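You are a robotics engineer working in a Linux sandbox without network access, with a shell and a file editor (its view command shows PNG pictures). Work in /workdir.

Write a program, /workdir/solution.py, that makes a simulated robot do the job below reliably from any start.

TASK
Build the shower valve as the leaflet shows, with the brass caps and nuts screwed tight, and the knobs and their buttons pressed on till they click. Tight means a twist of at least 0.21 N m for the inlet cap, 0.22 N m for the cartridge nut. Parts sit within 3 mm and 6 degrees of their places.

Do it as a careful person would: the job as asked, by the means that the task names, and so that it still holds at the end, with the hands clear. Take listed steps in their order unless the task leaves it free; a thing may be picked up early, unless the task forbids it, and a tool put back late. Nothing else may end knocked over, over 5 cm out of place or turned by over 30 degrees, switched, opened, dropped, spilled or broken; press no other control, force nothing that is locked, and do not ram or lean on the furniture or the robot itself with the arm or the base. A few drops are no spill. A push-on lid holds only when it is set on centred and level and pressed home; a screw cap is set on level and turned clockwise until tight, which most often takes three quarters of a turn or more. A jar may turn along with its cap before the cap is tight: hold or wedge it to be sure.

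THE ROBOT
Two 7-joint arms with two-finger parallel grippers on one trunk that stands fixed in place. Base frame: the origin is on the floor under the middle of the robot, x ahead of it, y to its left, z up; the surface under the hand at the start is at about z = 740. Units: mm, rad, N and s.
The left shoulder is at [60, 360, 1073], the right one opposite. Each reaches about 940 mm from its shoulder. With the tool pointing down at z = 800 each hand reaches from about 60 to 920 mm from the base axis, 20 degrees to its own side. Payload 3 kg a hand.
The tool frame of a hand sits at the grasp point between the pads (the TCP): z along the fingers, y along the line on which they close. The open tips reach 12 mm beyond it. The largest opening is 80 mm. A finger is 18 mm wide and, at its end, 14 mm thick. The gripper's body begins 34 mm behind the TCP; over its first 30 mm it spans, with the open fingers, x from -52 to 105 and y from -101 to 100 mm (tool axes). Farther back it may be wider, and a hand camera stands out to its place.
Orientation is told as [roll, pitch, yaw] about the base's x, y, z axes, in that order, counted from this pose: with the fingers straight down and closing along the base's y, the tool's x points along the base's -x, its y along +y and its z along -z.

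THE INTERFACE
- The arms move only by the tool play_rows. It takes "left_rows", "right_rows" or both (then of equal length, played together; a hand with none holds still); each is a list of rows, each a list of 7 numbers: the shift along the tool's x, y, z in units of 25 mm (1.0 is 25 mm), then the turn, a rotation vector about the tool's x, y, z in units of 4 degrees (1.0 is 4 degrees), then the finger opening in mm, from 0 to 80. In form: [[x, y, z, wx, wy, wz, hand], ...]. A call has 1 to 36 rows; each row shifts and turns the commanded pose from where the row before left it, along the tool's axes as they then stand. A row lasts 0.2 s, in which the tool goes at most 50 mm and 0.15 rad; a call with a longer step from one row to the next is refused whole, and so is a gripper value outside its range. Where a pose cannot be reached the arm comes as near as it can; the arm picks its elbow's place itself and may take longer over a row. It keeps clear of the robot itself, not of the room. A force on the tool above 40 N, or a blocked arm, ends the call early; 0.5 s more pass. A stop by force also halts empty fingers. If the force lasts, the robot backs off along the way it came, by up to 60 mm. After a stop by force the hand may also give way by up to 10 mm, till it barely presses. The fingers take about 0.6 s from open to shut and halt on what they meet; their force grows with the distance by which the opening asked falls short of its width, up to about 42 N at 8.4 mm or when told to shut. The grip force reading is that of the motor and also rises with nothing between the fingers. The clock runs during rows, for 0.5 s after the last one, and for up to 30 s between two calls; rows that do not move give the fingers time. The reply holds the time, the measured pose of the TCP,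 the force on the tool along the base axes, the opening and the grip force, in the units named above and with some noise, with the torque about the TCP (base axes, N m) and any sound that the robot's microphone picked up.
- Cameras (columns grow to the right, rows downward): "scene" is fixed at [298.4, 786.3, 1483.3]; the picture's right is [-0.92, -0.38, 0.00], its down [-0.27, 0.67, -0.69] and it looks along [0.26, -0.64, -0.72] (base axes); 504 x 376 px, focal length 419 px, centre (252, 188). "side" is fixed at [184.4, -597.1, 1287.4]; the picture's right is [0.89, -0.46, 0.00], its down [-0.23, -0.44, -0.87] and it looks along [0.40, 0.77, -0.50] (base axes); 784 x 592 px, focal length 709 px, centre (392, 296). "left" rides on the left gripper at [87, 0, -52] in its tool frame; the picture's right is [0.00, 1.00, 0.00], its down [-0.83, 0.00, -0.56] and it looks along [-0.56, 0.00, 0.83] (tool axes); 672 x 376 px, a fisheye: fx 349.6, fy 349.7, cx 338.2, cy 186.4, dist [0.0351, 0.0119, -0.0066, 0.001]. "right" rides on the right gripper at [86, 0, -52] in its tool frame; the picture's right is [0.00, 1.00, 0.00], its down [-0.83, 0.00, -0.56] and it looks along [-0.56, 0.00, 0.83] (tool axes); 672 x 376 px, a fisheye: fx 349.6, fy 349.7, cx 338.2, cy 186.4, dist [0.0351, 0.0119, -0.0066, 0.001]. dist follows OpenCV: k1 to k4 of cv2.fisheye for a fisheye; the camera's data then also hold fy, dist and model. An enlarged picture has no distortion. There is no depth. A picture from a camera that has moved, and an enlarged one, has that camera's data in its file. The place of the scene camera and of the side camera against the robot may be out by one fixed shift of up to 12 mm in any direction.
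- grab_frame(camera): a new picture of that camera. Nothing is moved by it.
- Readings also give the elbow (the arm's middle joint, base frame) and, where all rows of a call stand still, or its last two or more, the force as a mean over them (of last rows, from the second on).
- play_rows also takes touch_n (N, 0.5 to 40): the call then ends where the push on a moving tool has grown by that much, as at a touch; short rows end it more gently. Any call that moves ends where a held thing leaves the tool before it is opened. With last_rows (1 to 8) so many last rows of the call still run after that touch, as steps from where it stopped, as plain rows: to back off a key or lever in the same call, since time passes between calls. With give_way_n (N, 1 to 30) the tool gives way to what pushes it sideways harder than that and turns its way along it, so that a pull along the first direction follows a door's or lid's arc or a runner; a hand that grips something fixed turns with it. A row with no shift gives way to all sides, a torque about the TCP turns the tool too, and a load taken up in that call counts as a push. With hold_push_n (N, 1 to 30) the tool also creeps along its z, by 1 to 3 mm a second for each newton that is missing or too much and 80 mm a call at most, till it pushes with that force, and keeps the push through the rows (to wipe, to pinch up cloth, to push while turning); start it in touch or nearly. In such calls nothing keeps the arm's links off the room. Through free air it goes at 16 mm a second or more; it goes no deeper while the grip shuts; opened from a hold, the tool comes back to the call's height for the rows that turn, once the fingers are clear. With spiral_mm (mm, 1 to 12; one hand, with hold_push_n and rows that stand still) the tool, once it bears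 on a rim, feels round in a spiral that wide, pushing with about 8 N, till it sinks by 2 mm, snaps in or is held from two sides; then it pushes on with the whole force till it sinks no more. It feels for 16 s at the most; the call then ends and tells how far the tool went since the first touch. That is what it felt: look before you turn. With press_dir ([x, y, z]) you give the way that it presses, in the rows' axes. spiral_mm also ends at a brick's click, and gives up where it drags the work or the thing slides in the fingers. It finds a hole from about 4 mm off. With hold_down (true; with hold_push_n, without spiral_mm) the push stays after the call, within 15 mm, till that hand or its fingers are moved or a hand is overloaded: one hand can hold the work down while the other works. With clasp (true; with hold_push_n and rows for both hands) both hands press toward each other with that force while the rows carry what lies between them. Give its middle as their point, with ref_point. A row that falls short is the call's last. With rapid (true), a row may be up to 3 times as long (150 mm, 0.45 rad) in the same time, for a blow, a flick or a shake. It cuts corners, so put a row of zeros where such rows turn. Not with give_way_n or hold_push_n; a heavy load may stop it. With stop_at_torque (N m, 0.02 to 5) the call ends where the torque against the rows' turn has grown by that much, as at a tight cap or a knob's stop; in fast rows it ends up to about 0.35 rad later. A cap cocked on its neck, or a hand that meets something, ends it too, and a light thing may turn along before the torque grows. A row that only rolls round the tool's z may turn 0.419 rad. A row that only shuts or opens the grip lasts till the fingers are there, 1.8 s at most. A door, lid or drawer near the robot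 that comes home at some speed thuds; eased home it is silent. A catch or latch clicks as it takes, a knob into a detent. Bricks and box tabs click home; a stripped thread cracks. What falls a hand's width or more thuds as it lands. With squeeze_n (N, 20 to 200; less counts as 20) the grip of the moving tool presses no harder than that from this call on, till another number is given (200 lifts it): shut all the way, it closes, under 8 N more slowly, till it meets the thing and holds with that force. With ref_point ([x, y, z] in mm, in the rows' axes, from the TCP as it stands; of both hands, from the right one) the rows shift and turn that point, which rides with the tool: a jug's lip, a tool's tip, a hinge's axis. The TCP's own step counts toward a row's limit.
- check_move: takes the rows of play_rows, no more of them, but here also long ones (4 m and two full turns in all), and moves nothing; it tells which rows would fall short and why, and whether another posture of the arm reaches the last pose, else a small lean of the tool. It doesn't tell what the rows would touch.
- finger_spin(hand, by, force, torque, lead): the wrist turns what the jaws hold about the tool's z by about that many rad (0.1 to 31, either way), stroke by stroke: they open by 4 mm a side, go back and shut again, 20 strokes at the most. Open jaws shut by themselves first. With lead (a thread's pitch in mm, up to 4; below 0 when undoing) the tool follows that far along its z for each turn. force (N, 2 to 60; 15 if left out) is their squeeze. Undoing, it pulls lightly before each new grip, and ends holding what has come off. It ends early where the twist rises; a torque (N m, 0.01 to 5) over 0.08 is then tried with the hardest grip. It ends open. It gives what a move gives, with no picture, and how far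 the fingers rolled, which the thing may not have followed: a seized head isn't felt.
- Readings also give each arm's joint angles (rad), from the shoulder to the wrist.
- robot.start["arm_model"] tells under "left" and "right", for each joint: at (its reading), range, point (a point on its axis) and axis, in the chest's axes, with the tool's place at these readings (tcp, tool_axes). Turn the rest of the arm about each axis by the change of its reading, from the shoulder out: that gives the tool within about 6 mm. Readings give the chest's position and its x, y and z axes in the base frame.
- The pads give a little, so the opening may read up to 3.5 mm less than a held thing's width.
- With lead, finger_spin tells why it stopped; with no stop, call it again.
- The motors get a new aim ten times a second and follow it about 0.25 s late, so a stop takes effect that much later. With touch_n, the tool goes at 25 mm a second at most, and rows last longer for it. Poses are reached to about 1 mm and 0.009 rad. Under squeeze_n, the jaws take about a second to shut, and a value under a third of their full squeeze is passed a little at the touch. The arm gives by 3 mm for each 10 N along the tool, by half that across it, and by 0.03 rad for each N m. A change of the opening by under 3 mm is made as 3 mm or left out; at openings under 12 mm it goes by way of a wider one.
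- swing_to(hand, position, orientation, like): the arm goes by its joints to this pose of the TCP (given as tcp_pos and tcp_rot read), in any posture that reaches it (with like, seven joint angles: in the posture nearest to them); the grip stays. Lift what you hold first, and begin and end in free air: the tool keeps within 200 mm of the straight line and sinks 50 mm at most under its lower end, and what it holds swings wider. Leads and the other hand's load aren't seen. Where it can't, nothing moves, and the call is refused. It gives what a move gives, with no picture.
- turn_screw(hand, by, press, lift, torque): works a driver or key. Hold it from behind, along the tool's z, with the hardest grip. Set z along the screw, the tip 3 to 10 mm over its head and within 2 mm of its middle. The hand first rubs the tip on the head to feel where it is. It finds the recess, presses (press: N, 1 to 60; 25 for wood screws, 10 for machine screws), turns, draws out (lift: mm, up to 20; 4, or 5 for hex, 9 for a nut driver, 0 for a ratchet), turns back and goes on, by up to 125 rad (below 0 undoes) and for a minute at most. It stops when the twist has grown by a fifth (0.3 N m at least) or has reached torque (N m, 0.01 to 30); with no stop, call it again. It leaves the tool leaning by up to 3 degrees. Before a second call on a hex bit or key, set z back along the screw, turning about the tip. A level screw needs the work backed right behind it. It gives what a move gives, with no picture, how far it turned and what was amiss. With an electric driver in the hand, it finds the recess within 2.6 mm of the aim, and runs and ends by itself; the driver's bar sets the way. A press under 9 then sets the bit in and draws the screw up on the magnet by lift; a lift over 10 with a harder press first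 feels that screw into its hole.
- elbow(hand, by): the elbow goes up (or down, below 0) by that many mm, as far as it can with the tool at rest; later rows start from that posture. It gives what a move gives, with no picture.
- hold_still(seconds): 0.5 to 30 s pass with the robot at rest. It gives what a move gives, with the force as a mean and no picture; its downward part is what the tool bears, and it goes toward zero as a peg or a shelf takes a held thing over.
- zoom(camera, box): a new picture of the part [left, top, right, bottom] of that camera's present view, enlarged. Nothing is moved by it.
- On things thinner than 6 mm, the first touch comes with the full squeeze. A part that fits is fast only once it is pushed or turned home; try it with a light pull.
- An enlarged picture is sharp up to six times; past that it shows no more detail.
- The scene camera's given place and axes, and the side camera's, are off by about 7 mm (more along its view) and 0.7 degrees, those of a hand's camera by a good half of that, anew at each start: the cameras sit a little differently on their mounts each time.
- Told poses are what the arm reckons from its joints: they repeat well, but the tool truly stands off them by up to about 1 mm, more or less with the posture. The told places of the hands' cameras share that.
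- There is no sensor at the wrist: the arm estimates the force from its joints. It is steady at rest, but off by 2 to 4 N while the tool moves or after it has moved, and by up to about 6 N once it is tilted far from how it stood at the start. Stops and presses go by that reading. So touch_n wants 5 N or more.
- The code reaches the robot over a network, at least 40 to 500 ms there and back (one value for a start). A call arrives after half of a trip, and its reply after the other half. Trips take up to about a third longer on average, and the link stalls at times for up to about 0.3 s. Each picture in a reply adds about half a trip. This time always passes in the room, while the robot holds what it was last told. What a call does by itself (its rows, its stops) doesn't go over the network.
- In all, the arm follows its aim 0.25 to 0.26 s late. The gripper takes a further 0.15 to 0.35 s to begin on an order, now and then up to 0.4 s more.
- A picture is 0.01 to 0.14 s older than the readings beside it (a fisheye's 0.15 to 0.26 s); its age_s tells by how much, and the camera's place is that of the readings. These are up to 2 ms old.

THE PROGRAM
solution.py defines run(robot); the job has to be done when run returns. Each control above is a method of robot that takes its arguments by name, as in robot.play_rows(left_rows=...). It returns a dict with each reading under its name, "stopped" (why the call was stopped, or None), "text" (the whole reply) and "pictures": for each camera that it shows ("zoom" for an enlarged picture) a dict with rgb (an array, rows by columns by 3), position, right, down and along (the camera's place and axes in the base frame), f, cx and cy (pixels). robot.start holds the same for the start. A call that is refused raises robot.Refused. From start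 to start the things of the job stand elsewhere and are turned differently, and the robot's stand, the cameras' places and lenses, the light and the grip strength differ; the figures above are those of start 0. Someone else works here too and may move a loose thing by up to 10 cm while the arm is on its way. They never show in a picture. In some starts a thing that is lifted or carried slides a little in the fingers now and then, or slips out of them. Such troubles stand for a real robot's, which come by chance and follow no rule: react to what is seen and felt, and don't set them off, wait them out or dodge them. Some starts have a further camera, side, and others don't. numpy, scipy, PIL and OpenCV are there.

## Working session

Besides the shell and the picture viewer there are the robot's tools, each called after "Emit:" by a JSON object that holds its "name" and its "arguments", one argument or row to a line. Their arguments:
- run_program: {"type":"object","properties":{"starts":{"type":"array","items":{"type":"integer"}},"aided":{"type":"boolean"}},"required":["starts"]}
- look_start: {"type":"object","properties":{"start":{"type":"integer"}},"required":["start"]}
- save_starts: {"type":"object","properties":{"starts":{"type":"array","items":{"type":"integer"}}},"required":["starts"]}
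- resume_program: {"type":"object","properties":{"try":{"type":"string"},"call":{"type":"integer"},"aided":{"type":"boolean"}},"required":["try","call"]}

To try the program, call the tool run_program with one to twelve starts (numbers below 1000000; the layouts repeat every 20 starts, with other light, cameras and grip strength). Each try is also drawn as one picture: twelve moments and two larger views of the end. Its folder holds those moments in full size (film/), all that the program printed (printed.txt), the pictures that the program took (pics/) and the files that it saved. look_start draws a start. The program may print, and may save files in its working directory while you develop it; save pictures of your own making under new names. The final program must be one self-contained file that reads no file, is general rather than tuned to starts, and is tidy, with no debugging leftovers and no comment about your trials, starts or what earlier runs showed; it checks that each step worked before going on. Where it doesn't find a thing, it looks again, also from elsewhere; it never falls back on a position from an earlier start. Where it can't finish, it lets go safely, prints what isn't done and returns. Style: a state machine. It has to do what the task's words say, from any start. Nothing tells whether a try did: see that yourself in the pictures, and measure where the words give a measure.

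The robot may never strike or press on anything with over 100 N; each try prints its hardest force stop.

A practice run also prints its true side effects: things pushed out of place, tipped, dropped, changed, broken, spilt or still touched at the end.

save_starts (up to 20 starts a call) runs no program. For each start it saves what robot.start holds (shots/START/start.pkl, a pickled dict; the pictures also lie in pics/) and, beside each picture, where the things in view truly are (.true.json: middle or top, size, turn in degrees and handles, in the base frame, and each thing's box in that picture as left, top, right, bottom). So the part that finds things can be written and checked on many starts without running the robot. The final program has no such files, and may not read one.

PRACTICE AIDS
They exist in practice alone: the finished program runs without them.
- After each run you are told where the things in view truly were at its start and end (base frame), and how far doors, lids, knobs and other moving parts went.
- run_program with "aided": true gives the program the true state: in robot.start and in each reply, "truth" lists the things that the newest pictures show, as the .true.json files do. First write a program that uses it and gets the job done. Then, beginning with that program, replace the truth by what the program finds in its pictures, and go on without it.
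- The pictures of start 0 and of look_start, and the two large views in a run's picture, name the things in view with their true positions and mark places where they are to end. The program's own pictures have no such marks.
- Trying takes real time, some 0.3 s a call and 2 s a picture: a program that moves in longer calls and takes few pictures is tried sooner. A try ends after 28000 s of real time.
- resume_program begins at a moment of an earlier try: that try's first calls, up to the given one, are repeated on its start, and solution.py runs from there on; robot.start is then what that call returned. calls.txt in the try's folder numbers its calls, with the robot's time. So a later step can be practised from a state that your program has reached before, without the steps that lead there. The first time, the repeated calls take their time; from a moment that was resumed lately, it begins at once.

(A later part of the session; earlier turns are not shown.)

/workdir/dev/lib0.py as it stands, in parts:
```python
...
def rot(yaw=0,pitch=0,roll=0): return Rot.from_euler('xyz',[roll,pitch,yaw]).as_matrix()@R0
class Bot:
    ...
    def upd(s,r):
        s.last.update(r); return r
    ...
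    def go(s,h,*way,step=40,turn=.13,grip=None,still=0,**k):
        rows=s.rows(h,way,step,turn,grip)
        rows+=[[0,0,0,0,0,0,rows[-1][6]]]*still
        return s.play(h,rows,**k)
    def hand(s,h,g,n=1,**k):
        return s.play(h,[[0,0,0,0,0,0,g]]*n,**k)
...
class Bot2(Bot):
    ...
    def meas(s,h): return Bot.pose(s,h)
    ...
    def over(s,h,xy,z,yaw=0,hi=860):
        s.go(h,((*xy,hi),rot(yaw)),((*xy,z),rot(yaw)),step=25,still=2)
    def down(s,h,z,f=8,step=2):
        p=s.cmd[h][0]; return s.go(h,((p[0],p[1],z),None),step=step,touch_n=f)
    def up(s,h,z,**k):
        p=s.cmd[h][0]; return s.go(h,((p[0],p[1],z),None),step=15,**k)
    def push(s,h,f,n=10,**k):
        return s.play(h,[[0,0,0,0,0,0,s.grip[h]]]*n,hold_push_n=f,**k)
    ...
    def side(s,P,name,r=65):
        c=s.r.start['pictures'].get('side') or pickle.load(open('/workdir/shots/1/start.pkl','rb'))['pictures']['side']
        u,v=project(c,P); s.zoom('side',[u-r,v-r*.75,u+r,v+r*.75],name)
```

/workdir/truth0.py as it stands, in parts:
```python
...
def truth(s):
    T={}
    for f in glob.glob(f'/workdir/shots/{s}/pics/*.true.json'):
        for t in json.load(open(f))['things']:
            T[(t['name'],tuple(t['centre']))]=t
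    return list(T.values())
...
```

```bash
cd /workdir; ls; ls dev runs; cat dev/lib0.py
```

```text
dev
pics
runs
shots
solution.py
start0
truth0.py
dev:
ba1.npy
ba1.py
e1.py
e2.py
e3.py
e4.py
e5.py
e6.py
fing.py
geo.py
last.sh
lib0.py
mont.py
prof.py

runs:
002_start1
003_start1
004_start1
005_start1
006_start1
007_start1
008_start1
009_start0
009_start12
009_start18
009_start3
009_start4
009_start7
import numpy as np, time, os, cv2
from PIL import Image
from scipy.spatial.transform import Rotation as Rot
R0=np.diag([-1.,1.,-1.])
def rot(yaw=0,pitch=0,roll=0): return Rot.from_euler('xyz',[roll,pitch,yaw]).as_matrix()@R0
class Bot:
    def __init__(s,robot):
        s.r=robot; s.last=dict(robot.start); s.grip={h:s.last.get(h+'_grip_width',80) for h in('left','right')}
    def upd(s,r):
        s.last.update(r); return r
    def pose(s,h):
        return np.array(s.last[h+'_tcp_pos'],float),Rot.from_euler('xyz',s.last[h+'_tcp_rot']).as_matrix()@R0
    def rows(s,h,way,step=40,turn=.13,grip=None):
        p,R=s.pose(h); rows=[]
        g=s.grip[h] if grip is None else grip
        for q,Q in way:
            q=np.array(q,float); Q=R if Q is None else Q
            w=Rot.from_matrix(R.T@Q).as_rotvec()
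            n=max(1,int(np.ceil(max(np.linalg.norm(q-p)/step,np.linalg.norm(w)/turn))))
            d=(q-p)/n; dR=Rot.from_rotvec(w/n).as_matrix()
            for i in range(n):
                rows.append([*(R.T@d/25),*(w/n/np.radians(4)),g]); R=R@dR
            p=q
        return [[float(x) for x in r] for r in rows]
    def play(s,h,rows,**k):
        t=time.time()
        for i in range(0,len(rows),36):
            r=s.upd(s.r.play_rows(**{h+'_rows':rows[i:i+36]},**k))
            if r['stopped']: break
        s.grip[h]=rows[-1][6]
        print(f"{h} t={r['clock']} pos={r[h+'_tcp_pos']} rot={r[h+'_tcp_rot']} F={r[h+'_wrist_force']} T={r[h+'_ft_torque']} w={r[h+'_grip_width']} g={r[h+'_grasp_force']} stop={r['stopped']} pics={list(r['pictures'])} real={time.time()-t:.1f}")
        return r
    def go(s,h,*way,step=40,turn=.13,grip=None,still=0,**k):
        rows=s.rows(h,way,step,turn,grip)
        rows+=[[0,0,0,0,0,0,rows[-1][6]]]*still
        return s.play(h,rows,**k)
    def hand(s,h,g,n=1,**k):
        return s.play(h,[[0,0,0,0,0,0,g]]*n,**k)
    def zoom(s,cam,box,name=None):
        p=s.r.zoom(camera=cam,box=[int(b) for b in box])['pictures']['zoom']
        if name: Image.fromarray(p['rgb']).save(name+'.png')
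        return p
def project(c,P):
    d=np.asarray(P,float)-c['position']
    x,y,z=d@c['right'],d@c['down'],d@c['along']
    if c.get('model')=='fisheye':
        r=np.hypot(x,y); th=np.arctan2(r,z); k=c['dist']
        s=th*(1+k[0]*th**2+k[1]*th**4+k[2]*th**6+k[3]*th**8)/np.maximum(r,1e-9)
        return np.stack([c['cx']+c['f']*x*s,c['cy']+c['fy']*y*s],-1)
    return np.stack([c['cx']+c['f']*x/z,c['cy']+c.get('fy',c['f'])*y/z],-1)
import pickle
CAMT=np.array([86.5,0,-52.]); CAMR=np.array([[0,1,0],[-0.8265,0,-0.563],[-0.563,0,0.8265]]).T
def fisheye_of(b,h):
    c=dict(b.r.start['pictures'][h]) if h in b.r.start['pictures'] else dict(f=349.6,fy=349.7,cx=338.2,cy=186.4,dist=[0.0351,0.0119,-0.0066,0.001],model='fisheye')
    p,R=b.pose(h); C=R@CAMR
    c.update(position=p+R@CAMT,right=C[:,0],down=C[:,1],along=C[:,2]); return c
def shoot(b,h,P,rad,name,settle=True):
    if settle: b.upd(b.r.hold_still(seconds=0.8))
    c=fisheye_of(b,h); u,v=project(c,P); r=max(20,rad*c['f']/np.linalg.norm(np.array(P)-c['position']))
    box=[max(0,u-r),max(0,v-r),min(672,u+r),min(376,v+r)]
    p=b.zoom(h,box,name); p['tool']=b.pose(h); p['q']=b.last[h+'_joint angles']; p['w']=b.last[h+'_grip_width']; p['P']=np.array(P,float)
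    pickle.dump(p,open(name+'.pkl','wb')); return p
def aim(P,dist,yaw,pitch=0,off=0.):
    """tool pose whose camera looks at P from dist"""
    R=rot(yaw)@Rot.from_rotvec([0,pitch,0]).as_matrix()
    d=CAMR@np.array([0,np.sin(off),np.cos(off)])
    return np.array(P,float)-R@(CAMT+d*dist),R
class Bot2(Bot):
    """tracks the commanded pose"""
    def __init__(s,robot):
        super().__init__(robot); s.cmd={}
        if 'left_tcp_pos' not in s.last: s.upd(robot.hold_still(seconds=.5))
        for h in('left','right'): s.cmd[h]=s.meas(h)
    def meas(s,h): return Bot.pose(s,h)
    def rows(s,h,way,step=40,turn=.13,grip=None):
        s.pose=lambda h:s.cmd[h]
        rows=Bot.rows(s,h,way,step,turn,grip); del s.pose
        Q=[w[1] for w in way if w[1] is not None]
        s.cmd[h]=(np.array(way[-1][0],float),Q[-1] if Q else s.cmd[h][1]); return rows
    def play(s,h,rows,**k):
        r=Bot.play(s,h,rows,**k)
        extra=[l for l in r['text'].split('\n') if not l.startswith(('left','right','chest','clock'))]
        if extra: print('     >>',k,extra)
        if r['stopped'] or 'hold_push_n' in k: s.cmd[h]=s.meas(h)
        return r
    def tell(s,name):
        r=s.r.grab_frame(camera='scene')
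        print('   TRUTH',[(t['name'],t['centre'],t['tilt'],t['yaw'],t['foot_top_z']) for t in r['truth'] if name in t['name']])
    def pick(s,h,xy,tip,dia,yaw=0,hi=860,**k):
        p=s.cmd[h][0]
        s.go(h,((p[0],p[1],max(p[2],hi)),None),((*xy,hi),rot(yaw)),grip=min(80,dia+16))
        s.go(h,((*xy,740+tip+12.2),rot(yaw)),step=20,still=2)
        s.hand(h,0,**k)
        s.go(h,((*xy,hi),None),step=20)
    def over(s,h,xy,z,yaw=0,hi=860):
        s.go(h,((*xy,hi),rot(yaw)),((*xy,z),rot(yaw)),step=25,still=2)
    def down(s,h,z,f=8,step=2):
        p=s.cmd[h][0]; return s.go(h,((p[0],p[1],z),None),step=step,touch_n=f)
    def up(s,h,z,**k):
        p=s.cmd[h][0]; return s.go(h,((p[0],p[1],z),None),step=15,**k)
    def push(s,h,f,n=10,**k):
        return s.play(h,[[0,0,0,0,0,0,s.grip[h]]]*n,hold_push_n=f,**k)
    def snap(s,h,name,P=None,rad=35):
        p,R=s.meas(h); shoot(s,h,p+R@[0,0,15] if P is None else P,rad,name)
    def side(s,P,name,r=65):
        c=s.r.start['pictures'].get('side') or pickle.load(open('/workdir/shots/1/start.pkl','rb'))['pictures']['side']
        u,v=project(c,P); s.zoom('side',[u-r,v-r*.75,u+r,v+r*.75],name)
```

```bash
cd /workdir; cat dev/geo.py; cat dev/e6.py; cat truth0.py
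```

```text
import sys; sys.path.insert(0,'/workdir/dev')
from lib0 import *
def load(f): return pickle.load(open(f,'rb'))
def ortho(c,z,x0,x1,y0,y1,s=4):
    X,Y=np.meshgrid(np.arange(x1,x0,-1/s),np.arange(y1,y0,-1/s),indexing='ij')
    uv=project(c,np.stack([X,Y,np.full_like(X,z)],-1)).astype(np.float32)
    return cv2.remap(c['rgb'],uv[...,0]-.5,uv[...,1]-.5,cv2.INTER_LINEAR)
def grid(im,x1,y1,s,step=10):
    im=im.copy()
    for i in range(0,im.shape[0],step*s):
        cv2.line(im,(0,i),(12,i),(255,0,255)); cv2.putText(im,str(int(x1-i/s)),(14,i+4),0,.35,(255,255,255))
    for j in range(0,im.shape[1],step*s):
        cv2.line(im,(j,0),(j,12),(255,0,255)); cv2.putText(im,str(int(y1-j/s)),(j-10,24),0,.35,(255,255,255))
    return im
from scipy.optimize import least_squares
def corrected(c,m):
    C=np.column_stack([c['right'],c['down'],c['along']])
    U,_,Vt=np.linalg.svd(C); C=U@Vt
    C2=C@Rot.from_rotvec(m[3:6]).as_matrix()
    d=dict(c); d.update(position=c['position']+C@m[:3],right=C2[:,0],down=C2[:,1],along=C2[:,2]); return d
def seg(a,b,step=1.5,trim=1.):
    a=np.array(a,float); b=np.array(b,float); L=np.linalg.norm(b-a); t=(b-a)/L
    n=int(step) if step>5 else max(2,int(L/step))
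    s=np.linspace(trim,L-trim,n)
    return a+s[:,None]*t, np.tile(t,(n,1))
def rect(x0,x1,y0,y1,z,n=(8,16)):
    c=[(x0,y0,z),(x1,y0,z),(x1,y1,z),(x0,y1,z)]
    S=[seg(c[i],c[(i+1)%4],n[i%2]) for i in range(4)]
    return np.vstack([s[0] for s in S]),np.vstack([s[1] for s in S])
def circ(c,r,n=60):
    a=np.arange(n)*2*np.pi/n
    return np.array(c)+r*np.stack([np.cos(a),np.sin(a),0*a],1),np.stack([-np.sin(a),np.cos(a),0*a],1)
def cat(L): return np.vstack([s[0] for s in L]),np.vstack([s[1] for s in L])
def uvn(c,P,T):
    u=project(c,P); t=project(c,P+.01*T)-u; t/=np.linalg.norm(t,axis=1)[:,None]
    return u,np.stack([t[:,1],-t[:,0]],1)
def search(img,u,n,L,thr=4):
    s=np.arange(-L-1,L+1.01,.5)
    q=(u[:,None,:]+s[None,:,None]*n[:,None,:]-.5).astype(np.float32)
    pr=cv2.remap(img,q[...,0],q[...,1],cv2.INTER_CUBIC,borderMode=cv2.BORDER_REPLICATE)
    g=np.linalg.norm(pr[:,2:]-pr[:,:-2],axis=2); s=s[1:-1]
    w=g*np.exp(-.5*(s/L)**2); 
    pk=(g[:,1:-1]>=g[:,2:])&(g[:,1:-1]>g[:,:-2])
    k=np.argmax(w[:,1:-1]*pk,1)+1; i=np.arange(len(u))
    a,b,c=g[i,k-1],g[i,k],g[i,k+1]
    off=s[k]+.25*(a-c)/np.minimum(a-2*b+c,-1e-6)
    H,W=img.shape[:2]
    ok=pk[i,k-1]&(b>thr)&(u[:,0]>L)&(u[:,1]>L)&(u[:,0]<W-L)&(u[:,1]<H-L)
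    return u+off[:,None]*n,ok
def prep(c): c['img']=cv2.GaussianBlur(c['rgb'].astype(np.float32),(0,0),.8); return c
def efit(x,model,Ls,prior=None,verbose=False):
    x=np.array(x,float)
    for L in Ls:
        M=model(x); tg=[]
        for c,P,T in M:
            u,n=uvn(c,P,T); t,ok=search(c['img'],u,n,L); tg.append((t,n,ok))
        def res(y):
            r=[((project(c,P)-t)*n).sum(1)[ok] for (c,P,T),(t,n,ok) in zip(model(y),tg)]
            return np.concatenate(r+([prior(y)] if prior else []))
        o=least_squares(res,x,loss='cauchy',f_scale=max(.3,L/6),x_scale='jac',max_nfev=25); x=o.x
        if verbose: print(L,np.median(np.abs(o.fun)),len(o.fun))
    return x,o.fun
def draw(c,P,col=(255,0,255),up=1):
    im=cv2.resize(c['rgb'],None,fx=up,fy=up,interpolation=cv2.INTER_CUBIC) if up!=1 else c['rgb'].copy()
    for u in project(c,P)*up-.5:
        if np.all(np.abs(u)<1e4): cv2.circle(im,(int(round(u[0]*16)),int(round(u[1]*16))),12,col,-1,cv2.LINE_AA,4)
    return im
def keep(b,h,box,name):
    b.upd(b.r.hold_still(seconds=0.6))
    p=b.zoom(h,box); p['tool']=b.meas(h); p['q']=b.last[h+'_joint angles']; p['w']=b.last[h+'_grip_width']; p['hand']=h
    pickle.dump(p,open(name+'.pkl','wb')); return p
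def keepat(b,h,P,rad,name):
    c=fisheye_of(b,h); u,v=project(c,P); r=max(20,rad*c['f']/np.linalg.norm(np.array(P)-c['position']))
    return keep(b,h,[max(0,u-r),max(0,v-r),min(672,u+r),min(376,v+r)],name)
def run(robot):
    b=Bot2(robot)
    import sys; sys.stdout=open('log.txt','w')
    pl=[t for t in robot.start['truth'] if t['name']=='trim plate'][0]['centre']
    V=np.array([pl[0]-135,pl[1]-200,740.]); pickle.dump((V,robot.start),open('start.pkl','wb'))
    park=lambda s:((330,s*480,1050),rot())
    b.go('left',park(1)); b.go('right',park(-1))
    for h,s in(('right',-1),('left',1)):
        k=0
        for dx,dy in [(-110,330),(90,330),(90,110),(-110,110)]:
            b.go(h,((V[0]+dx,V[1]+s*dy,1060),rot())); keep(b,h,(168,0,508,190),f'sv_{h}{k}'); k+=1
        for k,(dx,dy,z,yaw,rad) in enumerate([(-10,0,960,0,140),(-20,0,980,-s*1.571,140),(0,s*60,900,-s*1.571,90),(0,-s*60,900,-s*1.571,90),(0,s*35,850,-s*1.571,60),(30,0,960,-s*2.8,140)]):
            b.go(h,((V[0]+dx,V[1]+dy,z),rot(yaw))); keepat(b,h,V+[-10,dy+s*20 if abs(dy)>1 else 0,35],rad,f'cal_{h}{k}')
        b.go(h,((V[0]-20,V[1]+s*300,1000),rot(-s*1.)),grip=30); p,R=b.meas(h); keepat(b,h,p+R@[5,0,3],38,f'fin_{h}0')
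        b.hand(h,80)
        for k in(1,-1): keepat(b,h,p+R@[5,k*47,3],22,f'fin_{h}{k}')
        b.go(h,park(s))
    sys.stdout.flush(); sys.stdout=sys.__stdout__
import json,glob,pickle
import numpy as np
def truth(s):
    T={}
    for f in glob.glob(f'/workdir/shots/{s}/pics/*.true.json'):
        for t in json.load(open(f))['things']:
            T[(t['name'],tuple(t['centre']))]=t
    return list(T.values())
if __name__=='__main__':
  for s in range(20):
    T=truth(s)
    P=np.array([t['centre'] for t in T])
    pl=[t for t in T if t['name']=='trim plate'][0]
    R=[t for t in T if t['name']!='trim plate']
    gap=min((np.hypot(*(np.array(a['centre'][:2])-b['centre'][:2]))-a['size'][0]/2-b['size'][0]/2,a['name'],b['name']) for i,a in enumerate(R) for b in R[:i])
    print(s,P.min(0),P.max(0),pl['centre'],pl['yaw'],max(t['tilt'] for t in T),set(t['foot_top_z'][0] for t in T),gap)
  S={}
  for s in range(20):
    for t in truth(s): S.setdefault(t['name'],set()).add(tuple(t['size']))
  print(S)
```

View /workdir/start0/pics/000_scene.png

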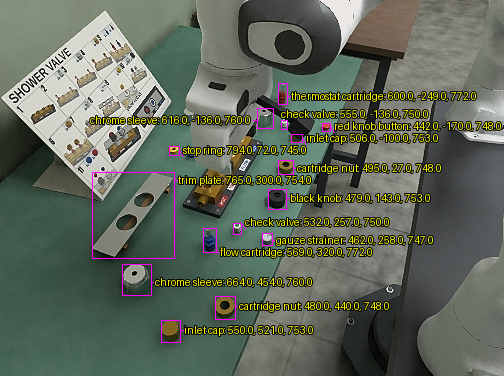

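```bash
cd /workdir; ls pics; cat dev/e5.py; cat dev/ba1.py; python3 -c "
import truth0
for t in truth0.truth(1): print(t['name'],t['centre'],t['size'],t['yaw'])
"; cat runs/008_start1/printed.txt | cut -c1-260 | tail -40
```

```text
a.png
b.png
s_bk.png
s_cap.png
s_ck.png
s_cold.png
s_cv.png
s_fc.png
s_flow.png
s_gz.png
s_nut.png
s_rb.png
s_ring.png
s_sl.png
s_tc.png
side_0.png
side_1.png
side_2.png
side_3.png
side_4.png
def run(robot):
    b=Bot2(robot); h='right'
    b.go('left',((400,480,1050),rot()))
    rng=np.random.default_rng(0)
    def err(tag):
        p,R=b.cmd[h]; q,Q=b.meas(h); print('  E',tag,*np.round(q-p,2),*np.round(Rot.from_matrix(Q@R.T).as_rotvec()*1000))
    for t in range(14):
        p=np.array([500,-50,900.])+rng.uniform(-1,1,3)*[100,120,0]; yaw=rng.uniform(-.5,1.5); R=rot(yaw)
        if t%4==0:
            r=b.upd(robot.swing_to(hand=h,position=list(p),orientation=[0,0,yaw],like=b.last[h+'_joint angles'])); b.cmd[h]=(p,R); err('swing'); print(r['clock'])
        else:
            b.go(h,(p,R)); err('go')
        b.go(h,(p-[0,0,30],R),step=15); err('down30')
        b.upd(robot.hold_still(seconds=1)); err('hold')
        b.go(h,(p-[0,0,35],R),step=1,touch_n=8); err('slow5')
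        b.go(h,(p-[0,0,40],R),step=1,touch_n=8); err('slow10')
        b.go(h,(p-[0,0,45],R),step=2.5); err('fast15')
        b.go(h,(p,R),step=25); err('up')
from geo import *
np.set_printoptions(precision=3,suppress=True,linewidth=200)
d='/workdir/runs/005_start1/'
V=[prep(load(d+f'cal{k:02d}.pkl')) for k in range(11)]
def valve(g,lab=True):
    bx,by,bz,lz,lx,h1,h2,y1,w1,y2,w2=g
    L=[rect(-bx,bx,-by,by,bz,(12,40))]
    if lab:
      for s in (1,-1):
        L+=[rect(lx-h1,lx+h1,s*y1-w1,s*y1+w1,lz),rect(lx-h2,lx+h2,s*y2-w2,s*y2+w2,lz)]
    return cat(L)
def place(M,p):
    R=Rot.from_euler('z',p[3]).as_matrix(); return M[0]@R.T+p[:3],M[1]@R.T
g0=[25,114,42,12,-36,6.3,7.2,98,17,36,22]
def model(x): return [(corrected(c,x[:6]),*place(valve(x[10:],k not in(5,6)),x[6:10])) for k,c in enumerate(V)]
x=np.r_[0,0,0,0,0,0,479,0,740,0,g0]
x[:10],_=efit(x[:10],lambda y:model(np.r_[y,g0]),[16,12,10,8,6],verbose=True)
x,r=efit(x,model,[6,4,3,2,2],prior=lambda y:np.array([(y[8]-740)*10]),verbose=True)
print(x[:6],x[6:10],x[10:])
for k,c in enumerate(V):
    def m1(y): return [(corrected(c,x[:6]),*place(valve(x[10:],k not in(5,6)),y))]
    y,r=efit(x[6:10],m1,[3,2]); print(k,y-x[6:10],np.median(np.abs(r)))
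ims=[draw(c,P) for c,P,T in model(x)]
Image.fromarray(np.vstack([np.hstack(ims[:2]),np.hstack([ims[4],ims[6]])])).save('/workdir/pics/a.png')
np.save('/workdir/dev/ba1.npy',x)
check valve [552.0, 359.0, 750.0] [16.0, 16.0, 21.0] -109.0
gauze strainer [419.0, 411.0, 747.0] [22.0, 22.0, 15.0] 30.0
check valve [417.0, -254.0, 750.0] [16.0, 16.0, 21.0] 114.0
gauze strainer [582.0, -144.0, 747.0] [22.0, 22.0, 15.0] -61.0
thermostat cartridge [634.0, -177.0, 772.0] [27.0, 27.0, 64.0] 103.0
chrome sleeve [427.0, 205.0, 760.0] [50.0, 50.0, 40.0] 53.0
flow cartridge [624.0, 37.0, 772.0] [27.0, 27.0, 64.0] 92.0
chrome sleeve [469.0, -358.0, 760.0] [50.0, 50.0, 40.0] -172.0
trim plate [615.0, 200.0, 754.0] [248.0, 58.0, 5.0] -90.0
stop ring [346.0, -245.0, 745.0] [26.0, 26.0, 10.0] -19.0
inlet cap [358.0, 130.0, 753.0] [31.0, 31.0, 27.0] 93.0
inlet cap [355.0, -57.0, 753.0] [31.0, 31.0, 27.0] -169.0
cartridge nut [340.0, 0.0, 748.0] [38.0, 38.0, 17.0] 6.0
black knob [526.0, 163.0, 753.0] [42.0, 42.0, 26.0] -6.0
red knob button [347.0, -322.0, 748.0] [24.0, 24.0, 15.0] -130.0
cartridge nut [578.0, -212.0, 748.0] [38.0, 38.0, 17.0] -107.0
  E up 0.29 -0.45 -0.3 0.0 -1.0 0.0
right t=108.4 pos=[478.0, 43.7, 899.7] rot=[-0.005, 0.005, 0.745] F=[0.9, -1.5, -0.6] T=[0.11, 0.23, -0.07] w=80.0 g=0.0 stop=None pics=[] real=0.7
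  E go -0.32 0.03 -0.3 -7.0 0.0 -1.0
right t=109.3 pos=[478.4, 43.5, 870.4] rot=[-0.003, 0.003, 0.742] F=[2.2, -1.4, -0.1] T=[0.23, 0.29, -0.07] w=80.0 g=0.0 stop=None pics=[] real=0.5
  E down30 0.08 -0.17 0.4 -4.0 0.0 -4.0
  E hold 0.18 -0.37 0.4 -4.0 0.0 -4.0
right t=112.5 pos=[478.3, 43.3, 864.9] rot=[-0.003, 0.003, 0.742] F=[0.9, -0.4, -0.2] T=[0.17, 0.06, -0.03] w=80.0 g=0.0 stop=None pics=[] real=0.7
  E slow5 -0.02 -0.37 -0.1 -4.0 0.0 -4.0
right t=114.1 pos=[478.5, 43.3, 860.2] rot=[-0.003, 0.003, 0.742] F=[1.3, 0.1, -0.1] T=[0.01, 0.07, -0.07] w=80.0 g=0.0 stop=None pics=[] real=0.9
  E slow10 0.18 -0.37 0.2 -4.0 0.0 -4.0
right t=115.1 pos=[478.6, 43.3, 855.3] rot=[-0.003, 0.003, 0.742] F=[1.1, -0.5, 0.9] T=[0.07, 0.11, -0.06] w=80.0 g=0.1 stop=None pics=[] real=0.5
  E fast15 0.28 -0.37 0.3 -4.0 0.0 -4.0
right t=116.0 pos=[478.0, 43.2, 900.3] rot=[-0.002, 0.0, 0.75] F=[1.1, 0.1, -1.3] T=[-0.01, 0.03, -0.06] w=80.0 g=0.2 stop=None pics=[] real=0.5
  E up -0.32 -0.47 0.3 -1.0 -1.0 4.0
  E swing 0.3 0.07 -0.1 2.0 -5.0 -2.0
117.8
right t=118.8 pos=[416.9, 30.2, 869.8] rot=[0.0, -0.005, -0.019] F=[2.5, -0.6, 0.7] T=[-0.05, 0.13, 0.02] w=80.0 g=0.0 stop=None pics=[] real=0.5
  E down30 0.1 0.37 -0.2 -0.0 -5.0 2.0
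  E hold -0.1 0.37 0.1 2.0 -5.0 2.0
right t=121.9 pos=[416.6, 30.1, 865.5] rot=[0.002, -0.005, -0.019] F=[2.3, -0.6, 0.5] T=[0.12, 0.22, 0.0] w=80.0 g=0.1 stop=None pics=[] real=0.7
  E slow5 -0.2 0.27 0.5 2.0 -5.0 2.0
right t=123.5 pos=[417.4, 29.7, 860.3] rot=[0.002, -0.005, -0.019] F=[1.9, -0.6, 0.8] T=[0.05, 0.14, -0.07] w=80.0 g=0.0 stop=None pics=[] real=0.7
  E slow10 0.6 -0.13 0.3 2.0 -5.0 2.0
right t=124.5 pos=[416.8, 30.2, 855.0] rot=[0.0, -0.005, -0.019] F=[2.1, -1.1, 0.5] T=[0.06, 0.11, 0.05] w=80.0 g=0.1 stop=None pics=[] real=0.5
  E fast15 -0.0 0.37 0.0 -0.0 -5.0 2.0
right t=125.4 pos=[417.0, 29.5, 900.7] rot=[0.002, -0.005, -0.019] F=[2.4, -1.2, -0.7] T=[0.16, 0.15, -0.05] w=80.0 g=0.1 stop=None pics=[] real=0.5
  E up 0.2 -0.33 0.7 2.0 -5.0 2.0
right t=127.4 pos=[574.8, -155.8, 899.8] rot=[0.002, 0.005, -0.196] F=[1.6, 0.3, -1.5] T=[0.01, 0.11, -0.14] w=80.0 g=0.0 stop=None pics=[] real=1.0
  E go -0.5 0.14 -0.2 3.0 5.0 3.0
right t=128.4 pos=[575.2, -156.7, 870.0] rot=[0.002, 0.004, -0.196] F=[2.2, -1.2, -2.3] T=[0.16, 0.15, -0.06] w=80.0 g=0.1 stop=None pics=[] real=0.5
  E down30 -0.1 -0.76 0.0 3.0 4.0 3.0
  E hold -0.2 -0.46 0.2 3.0 4.0 3.0
right t=131.5 pos=[575.2, -156.1, 864.9] rot=[0.0, 0.004, -0.196] F=[2.1, -1.5, -2.2] T=[0.08, 0.01, -0.16] w=80.0 g=0.0 stop=None pics=[] real=0.7
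  E slow5 -0.1 -0.16 -0.1 1.0 4.0 3.0
right t=133.1 pos=[575.2, -155.8, 859.8] rot=[0.001, 0.002, -0.196] F=[1.3, -1.8, -1.7] T=[0.15, 0.18, -0.1] w=80.0 g=0.0 stop=None pics=[] real=0.7
  E slow10 -0.1 0.14 -0.2 1.0 2.0 3.0
right t=134.1 pos=[575.2, -155.9, 855.1] rot=[0.001, 0.002, -0.196] F=[1.4, -1.1, -2.0] T=[0.11, 0.11, -0.04] w=80.0 g=0.0 stop=None pics=[] real=0.6
  E fast15 -0.1 0.04 0.1 1.0 2.0 3.0
right t=135.1 pos=[575.5, -156.4, 899.9] rot=[0.0, 0.002, -0.196] F=[2.1, -0.8, -1.9] T=[0.05, 0.23, -0.01] w=80.0 g=0.1 stop=None pics=[] real=0.5
  E up 0.2 -0.46 -0.1 0.0 2.0 3.0
```

```bash
cd /workdir; sed -i "s/s.grip={h:s.last.get(h+'_grip_width',80) for h in('left','right')}/s.grip={h:min(80,s.last.get(h+'_grip_width',80)) for h in('left','right')}/" dev/lib0.py
cat >> dev/lib0.py <<'EOF'

class Bot3(Bot2):
    def say(s,h,r,tag=''):
        extra=[l for l in r['text'].split('\n') if not l.startswith(('left','right','chest','clock'))]
        print(f"{tag} t={r['clock']} pos={r[h+'_tcp_pos']} rot={r[h+'_tcp_rot']} F={r[h+'_wrist_force']} T={r[h+'_ft_torque']} w={r[h+'_grip_width']} g={r[h+'_grasp_force']} stop={r['stopped']}",extra)
    def anchor(s,h,p,yaw):
        y=(yaw+np.pi)%(2*np.pi)-np.pi
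        s.upd(s.r.swing_to(hand=h,position=[float(v) for v in p],orientation=[0,0,float(y)],like=s.last[h+'_joint angles'])); s.cmd[h]=(np.array(p,float),rot(yaw))
    def truth(s,name,near,cams=('side','scene')):
        for c in cams:
            T=[t for t in s.r.grab_frame(camera=c)['truth'] if name in t['name'] and np.hypot(t['centre'][0]-near[0],t['centre'][1]-near[1])<110]
            if T:
                t=min(T,key=lambda t:np.hypot(t['centre'][0]-near[0],t['centre'][1]-near[1])); print('   TRUTH',t['name'],t['centre'],t['tilt'],t['yaw'],t['foot_top_z']); return np.array(t['centre'][:2],float)
        print('   no truth',name); return np.array(near,float)
    def fetch(s,h,name,xy,tip,dia,yaw=0,hi=880,**k):
        p=s.cmd[h][0]
        s.go(h,((p[0],p[1],max(p[2],hi)),None),((*xy,hi),rot(yaw)),grip=min(80,dia+16))
        xy=s.truth(name,xy,(h,'side','scene'))
        s.anchor(h,(*xy,hi),yaw)
        s.go(h,((*xy,740+tip+12.2),rot(yaw)),step=20,still=2)
        s.hand(h,0,**k)
        s.go(h,((*xy,hi),None),step=20)
    def spin(s,h,**k):
        r=s.upd(s.r.finger_spin(hand=h,**k)); s.say(h,r,'spin'); s.cmd[h]=s.meas(h); s.grip[h]=min(80,r[h+'_grip_width']); return r
EOF
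cat > dev/e7.py <<'EOF'
def run(robot):
    b=Bot3(robot); h='right'
    b.go('left',((400,480,1050),rot()))
    Y=np.pi/2; P=(480,-97)
    b.fetch(h,'check valve',(417,-254),15,16,squeeze_n=20)
    b.over(h,P,792+15+12.2+4,Y); 
    b.down(h,792-25+15+12.2,f=6,step=1.5)
    b.side((*P,800),'cv1',40)
    b.push(h,10); b.push(h,20); 
    b.side((*P,800),'cv2',40)
    b.truth('check valve',P)
    p=b.meas(h)[0]
    b.hand(h,30); b.up(h,p[2]+50); b.side((*P,800),'cv3',40)
    b.truth('check valve',P)
EOF
cat dev/lib0.py dev/e7.py > solution.py
```

```text
(no output)
```

Emit:
{"name": "run_program", "arguments": {
  "starts": [1],
  "aided": true
}}

```text
start 1: the program ran to its end; ended at 30 s after 18 calls; force stops 0; side effects: none; picture: runs/010_start1/film.png
truly, at the start (base frame, mm): check valve middle [552.0, 359.0, 750.0], turned -109.0 degrees; gauze strainer middle [419.0, 411.0, 747.0], turned 30.0 degrees; check valve middle [417.0, -254.0, 750.0], turned 114.0 degrees; gauze strainer middle [582.0, -144.0, 747.0], turned -61.0 degrees; thermostat cartridge middle [634.0, -177.0, 772.0], turned 103.0 degrees; chrome sleeve middle [427.0, 205.0, 760.0], turned 53.0 degrees; flow cartridge middle [624.0, 37.0, 772.0], turned 92.0 degrees; chrome sleeve middle [469.0, -358.0, 760.0], turned -172.0 degrees; trim plate middle [615.0, 200.0, 754.0], turned -90.0 degrees; stop ring middle [346.0, -245.0, 745.0], turned -19.0 degrees; inlet cap middle [358.0, 130.0, 753.0], turned 93.0 degrees; inlet cap middle [355.0, -57.0, 753.0], turned -169.0 degrees; cartridge nut middle [340.0, 0.0, 748.0], turned 6.0 degrees; black knob middle [526.0, 163.0, 753.0], turned -6.0 degrees; red knob button middle [347.0, -322.0, 748.0], turned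 -130.0 degrees; cartridge nut middle [578.0, -212.0, 748.0], turned -107.0 degrees
truly, at the end (base frame, mm): check valve middle [552.0, 359.0, 750.0], turned -109.0 degrees; gauze strainer middle [419.0, 411.0, 747.0], turned 30.0 degrees; check valve middle [480.0, -97.0, 790.0], turned -156.0 degrees; gauze strainer middle [582.0, -144.0, 747.0], turned -61.0 degrees; thermostat cartridge middle [634.0, -177.0, 772.0], turned 103.0 degrees; chrome sleeve middle [427.0, 205.0, 760.0], turned 53.0 degrees; flow cartridge middle [624.0, 37.0, 772.0], turned 92.0 degrees; chrome sleeve middle [469.0, -358.0, 760.0], turned -172.0 degrees; trim plate middle [615.0, 200.0, 754.0], turned -90.0 degrees; stop ring middle [346.0, -245.0, 745.0], turned -19.0 degrees; inlet cap middle [358.0, 130.0, 753.0], turned 93.0 degrees; inlet cap middle [355.0, -57.0, 753.0], turned -169.0 degrees; cartridge nut middle [340.0, 0.0, 748.0], turned 6.0 degrees; black knob middle [526.0, 163.0, 753.0], turned -6.0 degrees; red knob button middle [347.0, -322.0, 748.0], turned -130.0 degrees; cartridge nut middle [578.0, -212.0, 748.0], turned -107.0 degrees
left t=2.2 pos=[398.7, 481.1, 1050.2] rot=[-0.004, -0.001, -0.002] F=[-1.1, 1.2, 0.7] T=[-0.11, -0.16, -0.02] w=80.0 g=0.2 stop=None pics=[] real=1.0
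right t=5.0 pos=[415.7, -253.5, 880.0] rot=[0.002, 0.0, 0.002] F=[-0.8, 1.1, -0.8] T=[-0.03, -0.18, -0.1] w=31.9 g=0.1 stop=None pics=[] real=1.2
   TRUTH check valve [417.0, -254.0, 750.0] 0 114.0 [740.0, 761.0]
right t=8.1 pos=[417.0, -254.1, 767.4] rot=[0.0, 0.0, 0.0] F=[1.8, -0.2, -0.5] T=[0.06, 0.16, 0.05] w=31.9 g=0.0 stop=None pics=[] real=0.9
right t=10.2 pos=[417.0, -254.2, 767.5] rot=[0.0, 0.0, 0.0] F=[1.8, -0.2, -0.5] T=[0.07, 0.14, 0.05] w=14.6 g=16.4 stop=None pics=[] real=1.2
right t=12.0 pos=[416.3, -253.9, 879.8] rot=[0.0, 0.002, 0.0] F=[1.8, -0.9, -0.7] T=[-0.08, 0.17, -0.01] w=14.6 g=15.7 stop=None pics=[] real=1.3
right t=16.0 pos=[479.9, -97.4, 823.3] rot=[0.002, 0.0, 1.573] F=[0.5, -0.1, -2.4] T=[0.0, -0.04, -0.1] w=14.6 g=15.9 stop=None pics=[] real=2.8
right t=19.5 pos=[480.3, -97.2, 807.4] rot=[0.002, 0.0, 1.573] F=[1.4, 0.1, -1.1] T=[0.06, -0.07, 0.01] w=14.7 g=16.5 stop=stopped in row 15 (right hand): the force on the tool changed by as much as was asked; the commanded pose now lies on the row's line, as far along as the tool got pics=[] real=2.5
     >> {'touch_n': 6} ["stopped in row 15 (right hand): the force on the tool changed by as much as was asked; the commanded pose now lies on the row's line, as far along as the tool got"]
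right t=22.5 pos=[480.4, -97.2, 806.9] rot=[0.0, 0.0, 1.573] F=[-2.1, -2.2, 9.2] T=[-0.05, -0.06, 0.02] w=14.8 g=16.8 stop=None pics=[] real=2.0
right t=25.1 pos=[480.3, -97.1, 806.3] rot=[0.0, 0.0, 1.573] F=[-5.4, -4.6, 19.3] T=[-0.04, 0.01, 0.02] w=15.0 g=17.0 stop=None pics=[] real=1.8
   TRUTH check valve [480.0, -97.0, 790.0] 0 -156.0 [780.0, 801.0]
right t=27.6 pos=[480.3, -97.1, 806.3] rot=[0.002, 0.0, 1.573] F=[0.9, -0.3, -0.7] T=[0.0, 0.11, 0.01] w=29.9 g=0.0 stop=None pics=[] real=1.1
right t=28.9 pos=[480.0, -97.5, 848.2] rot=[0.002, 0.0, 1.573] F=[2.1, -0.8, 0.1] T=[0.1, 0.27, 0.03] w=29.9 g=0.1 stop=None pics=[] real=0.7
   TRUTH check valve [480.0, -97.0, 790.0] 0 -156.0 [780.0, 801.0]
```

```bash
cd /workdir; cat runs/010_start1/calls.txt | cut -c1-150 | tail -5
cat > dev/e7.py <<'EOF'
def run(robot):
    b=Bot3(robot); h='right'
    Y=np.pi/2; P=(480,-97)
    b.anchor(h,(*P,880),Y)
    b.fetch(h,'gauze',(582,-144),4,22,yaw=Y+.6,squeeze_n=20)
    b.over(h,P,802+4+12.2+4,Y); 
    b.down(h,785+4+12.2,f=6,step=1.5)
    b.side((*P,800),'gz1',40)
    b.truth('gauze',P)
    p=b.meas(h)[0]
    b.hand(h,36); b.up(h,880); b.side((*P,800),'gz3',40)
    b.truth('gauze',P)
    b.fetch(h,'inlet cap',(355,-57),10,31,yaw=0,squeeze_n=20)
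    b.over(h,P,808+10+12.2+4,Y); 
    b.down(h,780+10+12.2,f=6,step=1.5)
    b.side((*P,800),'cap1',40)
    b.truth('inlet cap',P)
EOF
cat dev/lib0.py dev/e7.py > solution.py
```

```text
14 25.6 s grab_frame
15 27.6 s play_rows
16 28.9 s play_rows
17 29.0 s zoom
18 29.6 s grab_frame
```

Emit:
{"name": "resume_program", "arguments": {
  "try": "010_start1",
  "call": 18,
  "aided": true
}}

```text
start 1: the program ran to its end; ended at 69 s after 25 calls; force stops 0; side effects: hk inlet cap1 is still touched; picture: runs/011_start1/film.png
truly, at the start (base frame, mm): check valve middle [552.0, 359.0, 750.0], turned -109.0 degrees; gauze strainer middle [419.0, 411.0, 747.0], turned 30.0 degrees; check valve middle [417.0, -254.0, 750.0], turned 114.0 degrees; gauze strainer middle [582.0, -144.0, 747.0], turned -61.0 degrees; thermostat cartridge middle [634.0, -177.0, 772.0], turned 103.0 degrees; chrome sleeve middle [427.0, 205.0, 760.0], turned 53.0 degrees; flow cartridge middle [624.0, 37.0, 772.0], turned 92.0 degrees; chrome sleeve middle [469.0, -358.0, 760.0], turned -172.0 degrees; trim plate middle [615.0, 200.0, 754.0], turned -90.0 degrees; stop ring middle [346.0, -245.0, 745.0], turned -19.0 degrees; inlet cap middle [358.0, 130.0, 753.0], turned 93.0 degrees; inlet cap middle [355.0, -57.0, 753.0], turned -169.0 degrees; cartridge nut middle [340.0, 0.0, 748.0], turned 6.0 degrees; black knob middle [526.0, 163.0, 753.0], turned -6.0 degrees; red knob button middle [347.0, -322.0, 748.0], turned -130.0 degrees; cartridge nut middle [578.0, -212.0, 748.0], turned -107.0 degrees
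truly, at the end (base frame, mm): check valve middle [552.0, 359.0, 750.0], turned -109.0 degrees; gauze strainer middle [419.0, 411.0, 747.0], turned 30.0 degrees; check valve middle [480.0, -97.0, 790.0], turned -161.0 degrees; gauze strainer middle [480.0, -97.0, 800.0], turned -96.0 degrees; thermostat cartridge middle [634.0, -177.0, 772.0], turned 103.0 degrees; chrome sleeve middle [427.0, 205.0, 760.0], turned 53.0 degrees; flow cartridge middle [624.0, 37.0, 772.0], turned 92.0 degrees; chrome sleeve middle [469.0, -358.0, 760.0], turned -172.0 degrees; trim plate middle [615.0, 200.0, 754.0], turned -90.0 degrees; stop ring middle [346.0, -245.0, 745.0], turned -19.0 degrees; inlet cap middle [358.0, 130.0, 753.0], turned 93.0 degrees; inlet cap middle [480.0, -97.0, 802.0], turned -78.0 degrees; cartridge nut middle [340.0, 0.0, 748.0], turned 6.0 degrees; black knob middle [526.0, 163.0, 753.0], turned -6.0 degrees; red knob button middle [347.0, -322.0, 748.0], turned -130.0 degrees; cartridge nut middle [578.0, -212.0, 748.0], turned -107.0 degrees
-0.3, -1.6] T=[-0.06, 0.17, -0.22] w=21.1 g=15.9 stop=None pics=[] real=1.9
right t=42.5 pos=[479.9, -97.0, 822.1] rot=[0.002, 0.002, 1.571] F=[2.6, -3.5, -0.8] T=[0.37, 0.33, -0.06] w=21.1 g=16.0 stop=None pics=[] real=2.1
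right t=45.5 pos=[480.2, -96.6, 808.1] rot=[0.002, 0.002, 1.571] F=[2.4, -2.8, 0.2] T=[0.32, 0.08, -0.01] w=21.1 g=16.0 stop=stopped in row 12 (right hand): the force on the tool changed by as much as was asked; the commanded pose now lies on the row's line, as far along as the tool got pics=[] real=2.8
     >> {'touch_n': 6} ["stopped in row 12 (right hand): the force on the tool changed by as much as was asked; the commanded pose now lies on the row's line, as far along as the tool got"]
   TRUTH gauze strainer [480.0, -96.0, 800.0] 2 -96.0 [792.0, 808.0]
right t=47.2 pos=[480.3, -96.5, 808.2] rot=[0.002, 0.002, 1.571] F=[2.5, -2.7, 0.2] T=[0.29, 0.07, -0.01] w=36.0 g=0.0 stop=None pics=[] real=0.9
right t=48.8 pos=[479.7, -97.0, 880.5] rot=[0.0, 0.002, 1.571] F=[1.2, -1.3, -1.1] T=[0.22, 0.09, -0.03] w=36.0 g=0.0 stop=None pics=[] real=0.7
   TRUTH gauze strainer [480.0, -97.0, 800.0] 0 -96.0 [792.0, 807.0]
right t=53.1 pos=[354.4, -57.0, 880.0] rot=[0.002, -0.003, 0.0] F=[2.2, -1.0, -1.1] T=[0.05, 0.13, -0.02] w=47.1 g=0.2 stop=None pics=[] real=1.7
   TRUTH inlet cap [355.0, -57.0, 753.0] 0 -169.0 [740.0, 767.0]
right t=56.2 pos=[354.9, -57.4, 762.5] rot=[0.0, -0.002, 0.002] F=[0.7, -0.9, -1.3] T=[0.2, -0.05, 0.06] w=47.1 g=0.1 stop=None pics=[] real=1.0
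right t=58.5 pos=[354.9, -57.5, 762.5] rot=[0.0, -0.002, 0.0] F=[0.7, -0.9, -1.3] T=[0.25, -0.09, 0.04] w=30.2 g=16.0 stop=None pics=[] real=1.9
right t=60.3 pos=[354.5, -57.5, 879.5] rot=[0.0, -0.002, 0.0] F=[1.7, -1.4, -1.4] T=[0.13, 0.05, -0.19] w=30.2 g=16.2 stop=None pics=[] real=2.1
right t=64.2 pos=[480.4, -97.1, 834.9] rot=[0.0, -0.005, 1.566] F=[1.8, -0.1, -1.5] T=[-0.02, 0.11, -0.11] w=30.2 g=16.3 stop=None pics=[] real=4.3
right t=68.5 pos=[480.1, -97.3, 810.6] rot=[0.0, -0.002, 1.571] F=[1.0, -0.6, -0.1] T=[0.1, 0.09, -0.03] w=30.2 g=15.8 stop=stopped in row 19 (right hand): the force on the tool changed by as much as was asked; the commanded pose now lies on the row's line, as far along as the tool got pics=[] real=4.2
     >> {'touch_n': 6} ["stopped in row 19 (right hand): the force on the tool changed by as much as was asked; the commanded pose now lies on the row's line, as far along as the tool got"]
   TRUTH inlet cap [480.0, -97.0, 802.0] 5 -78.0 [787.0, 817.0]
```

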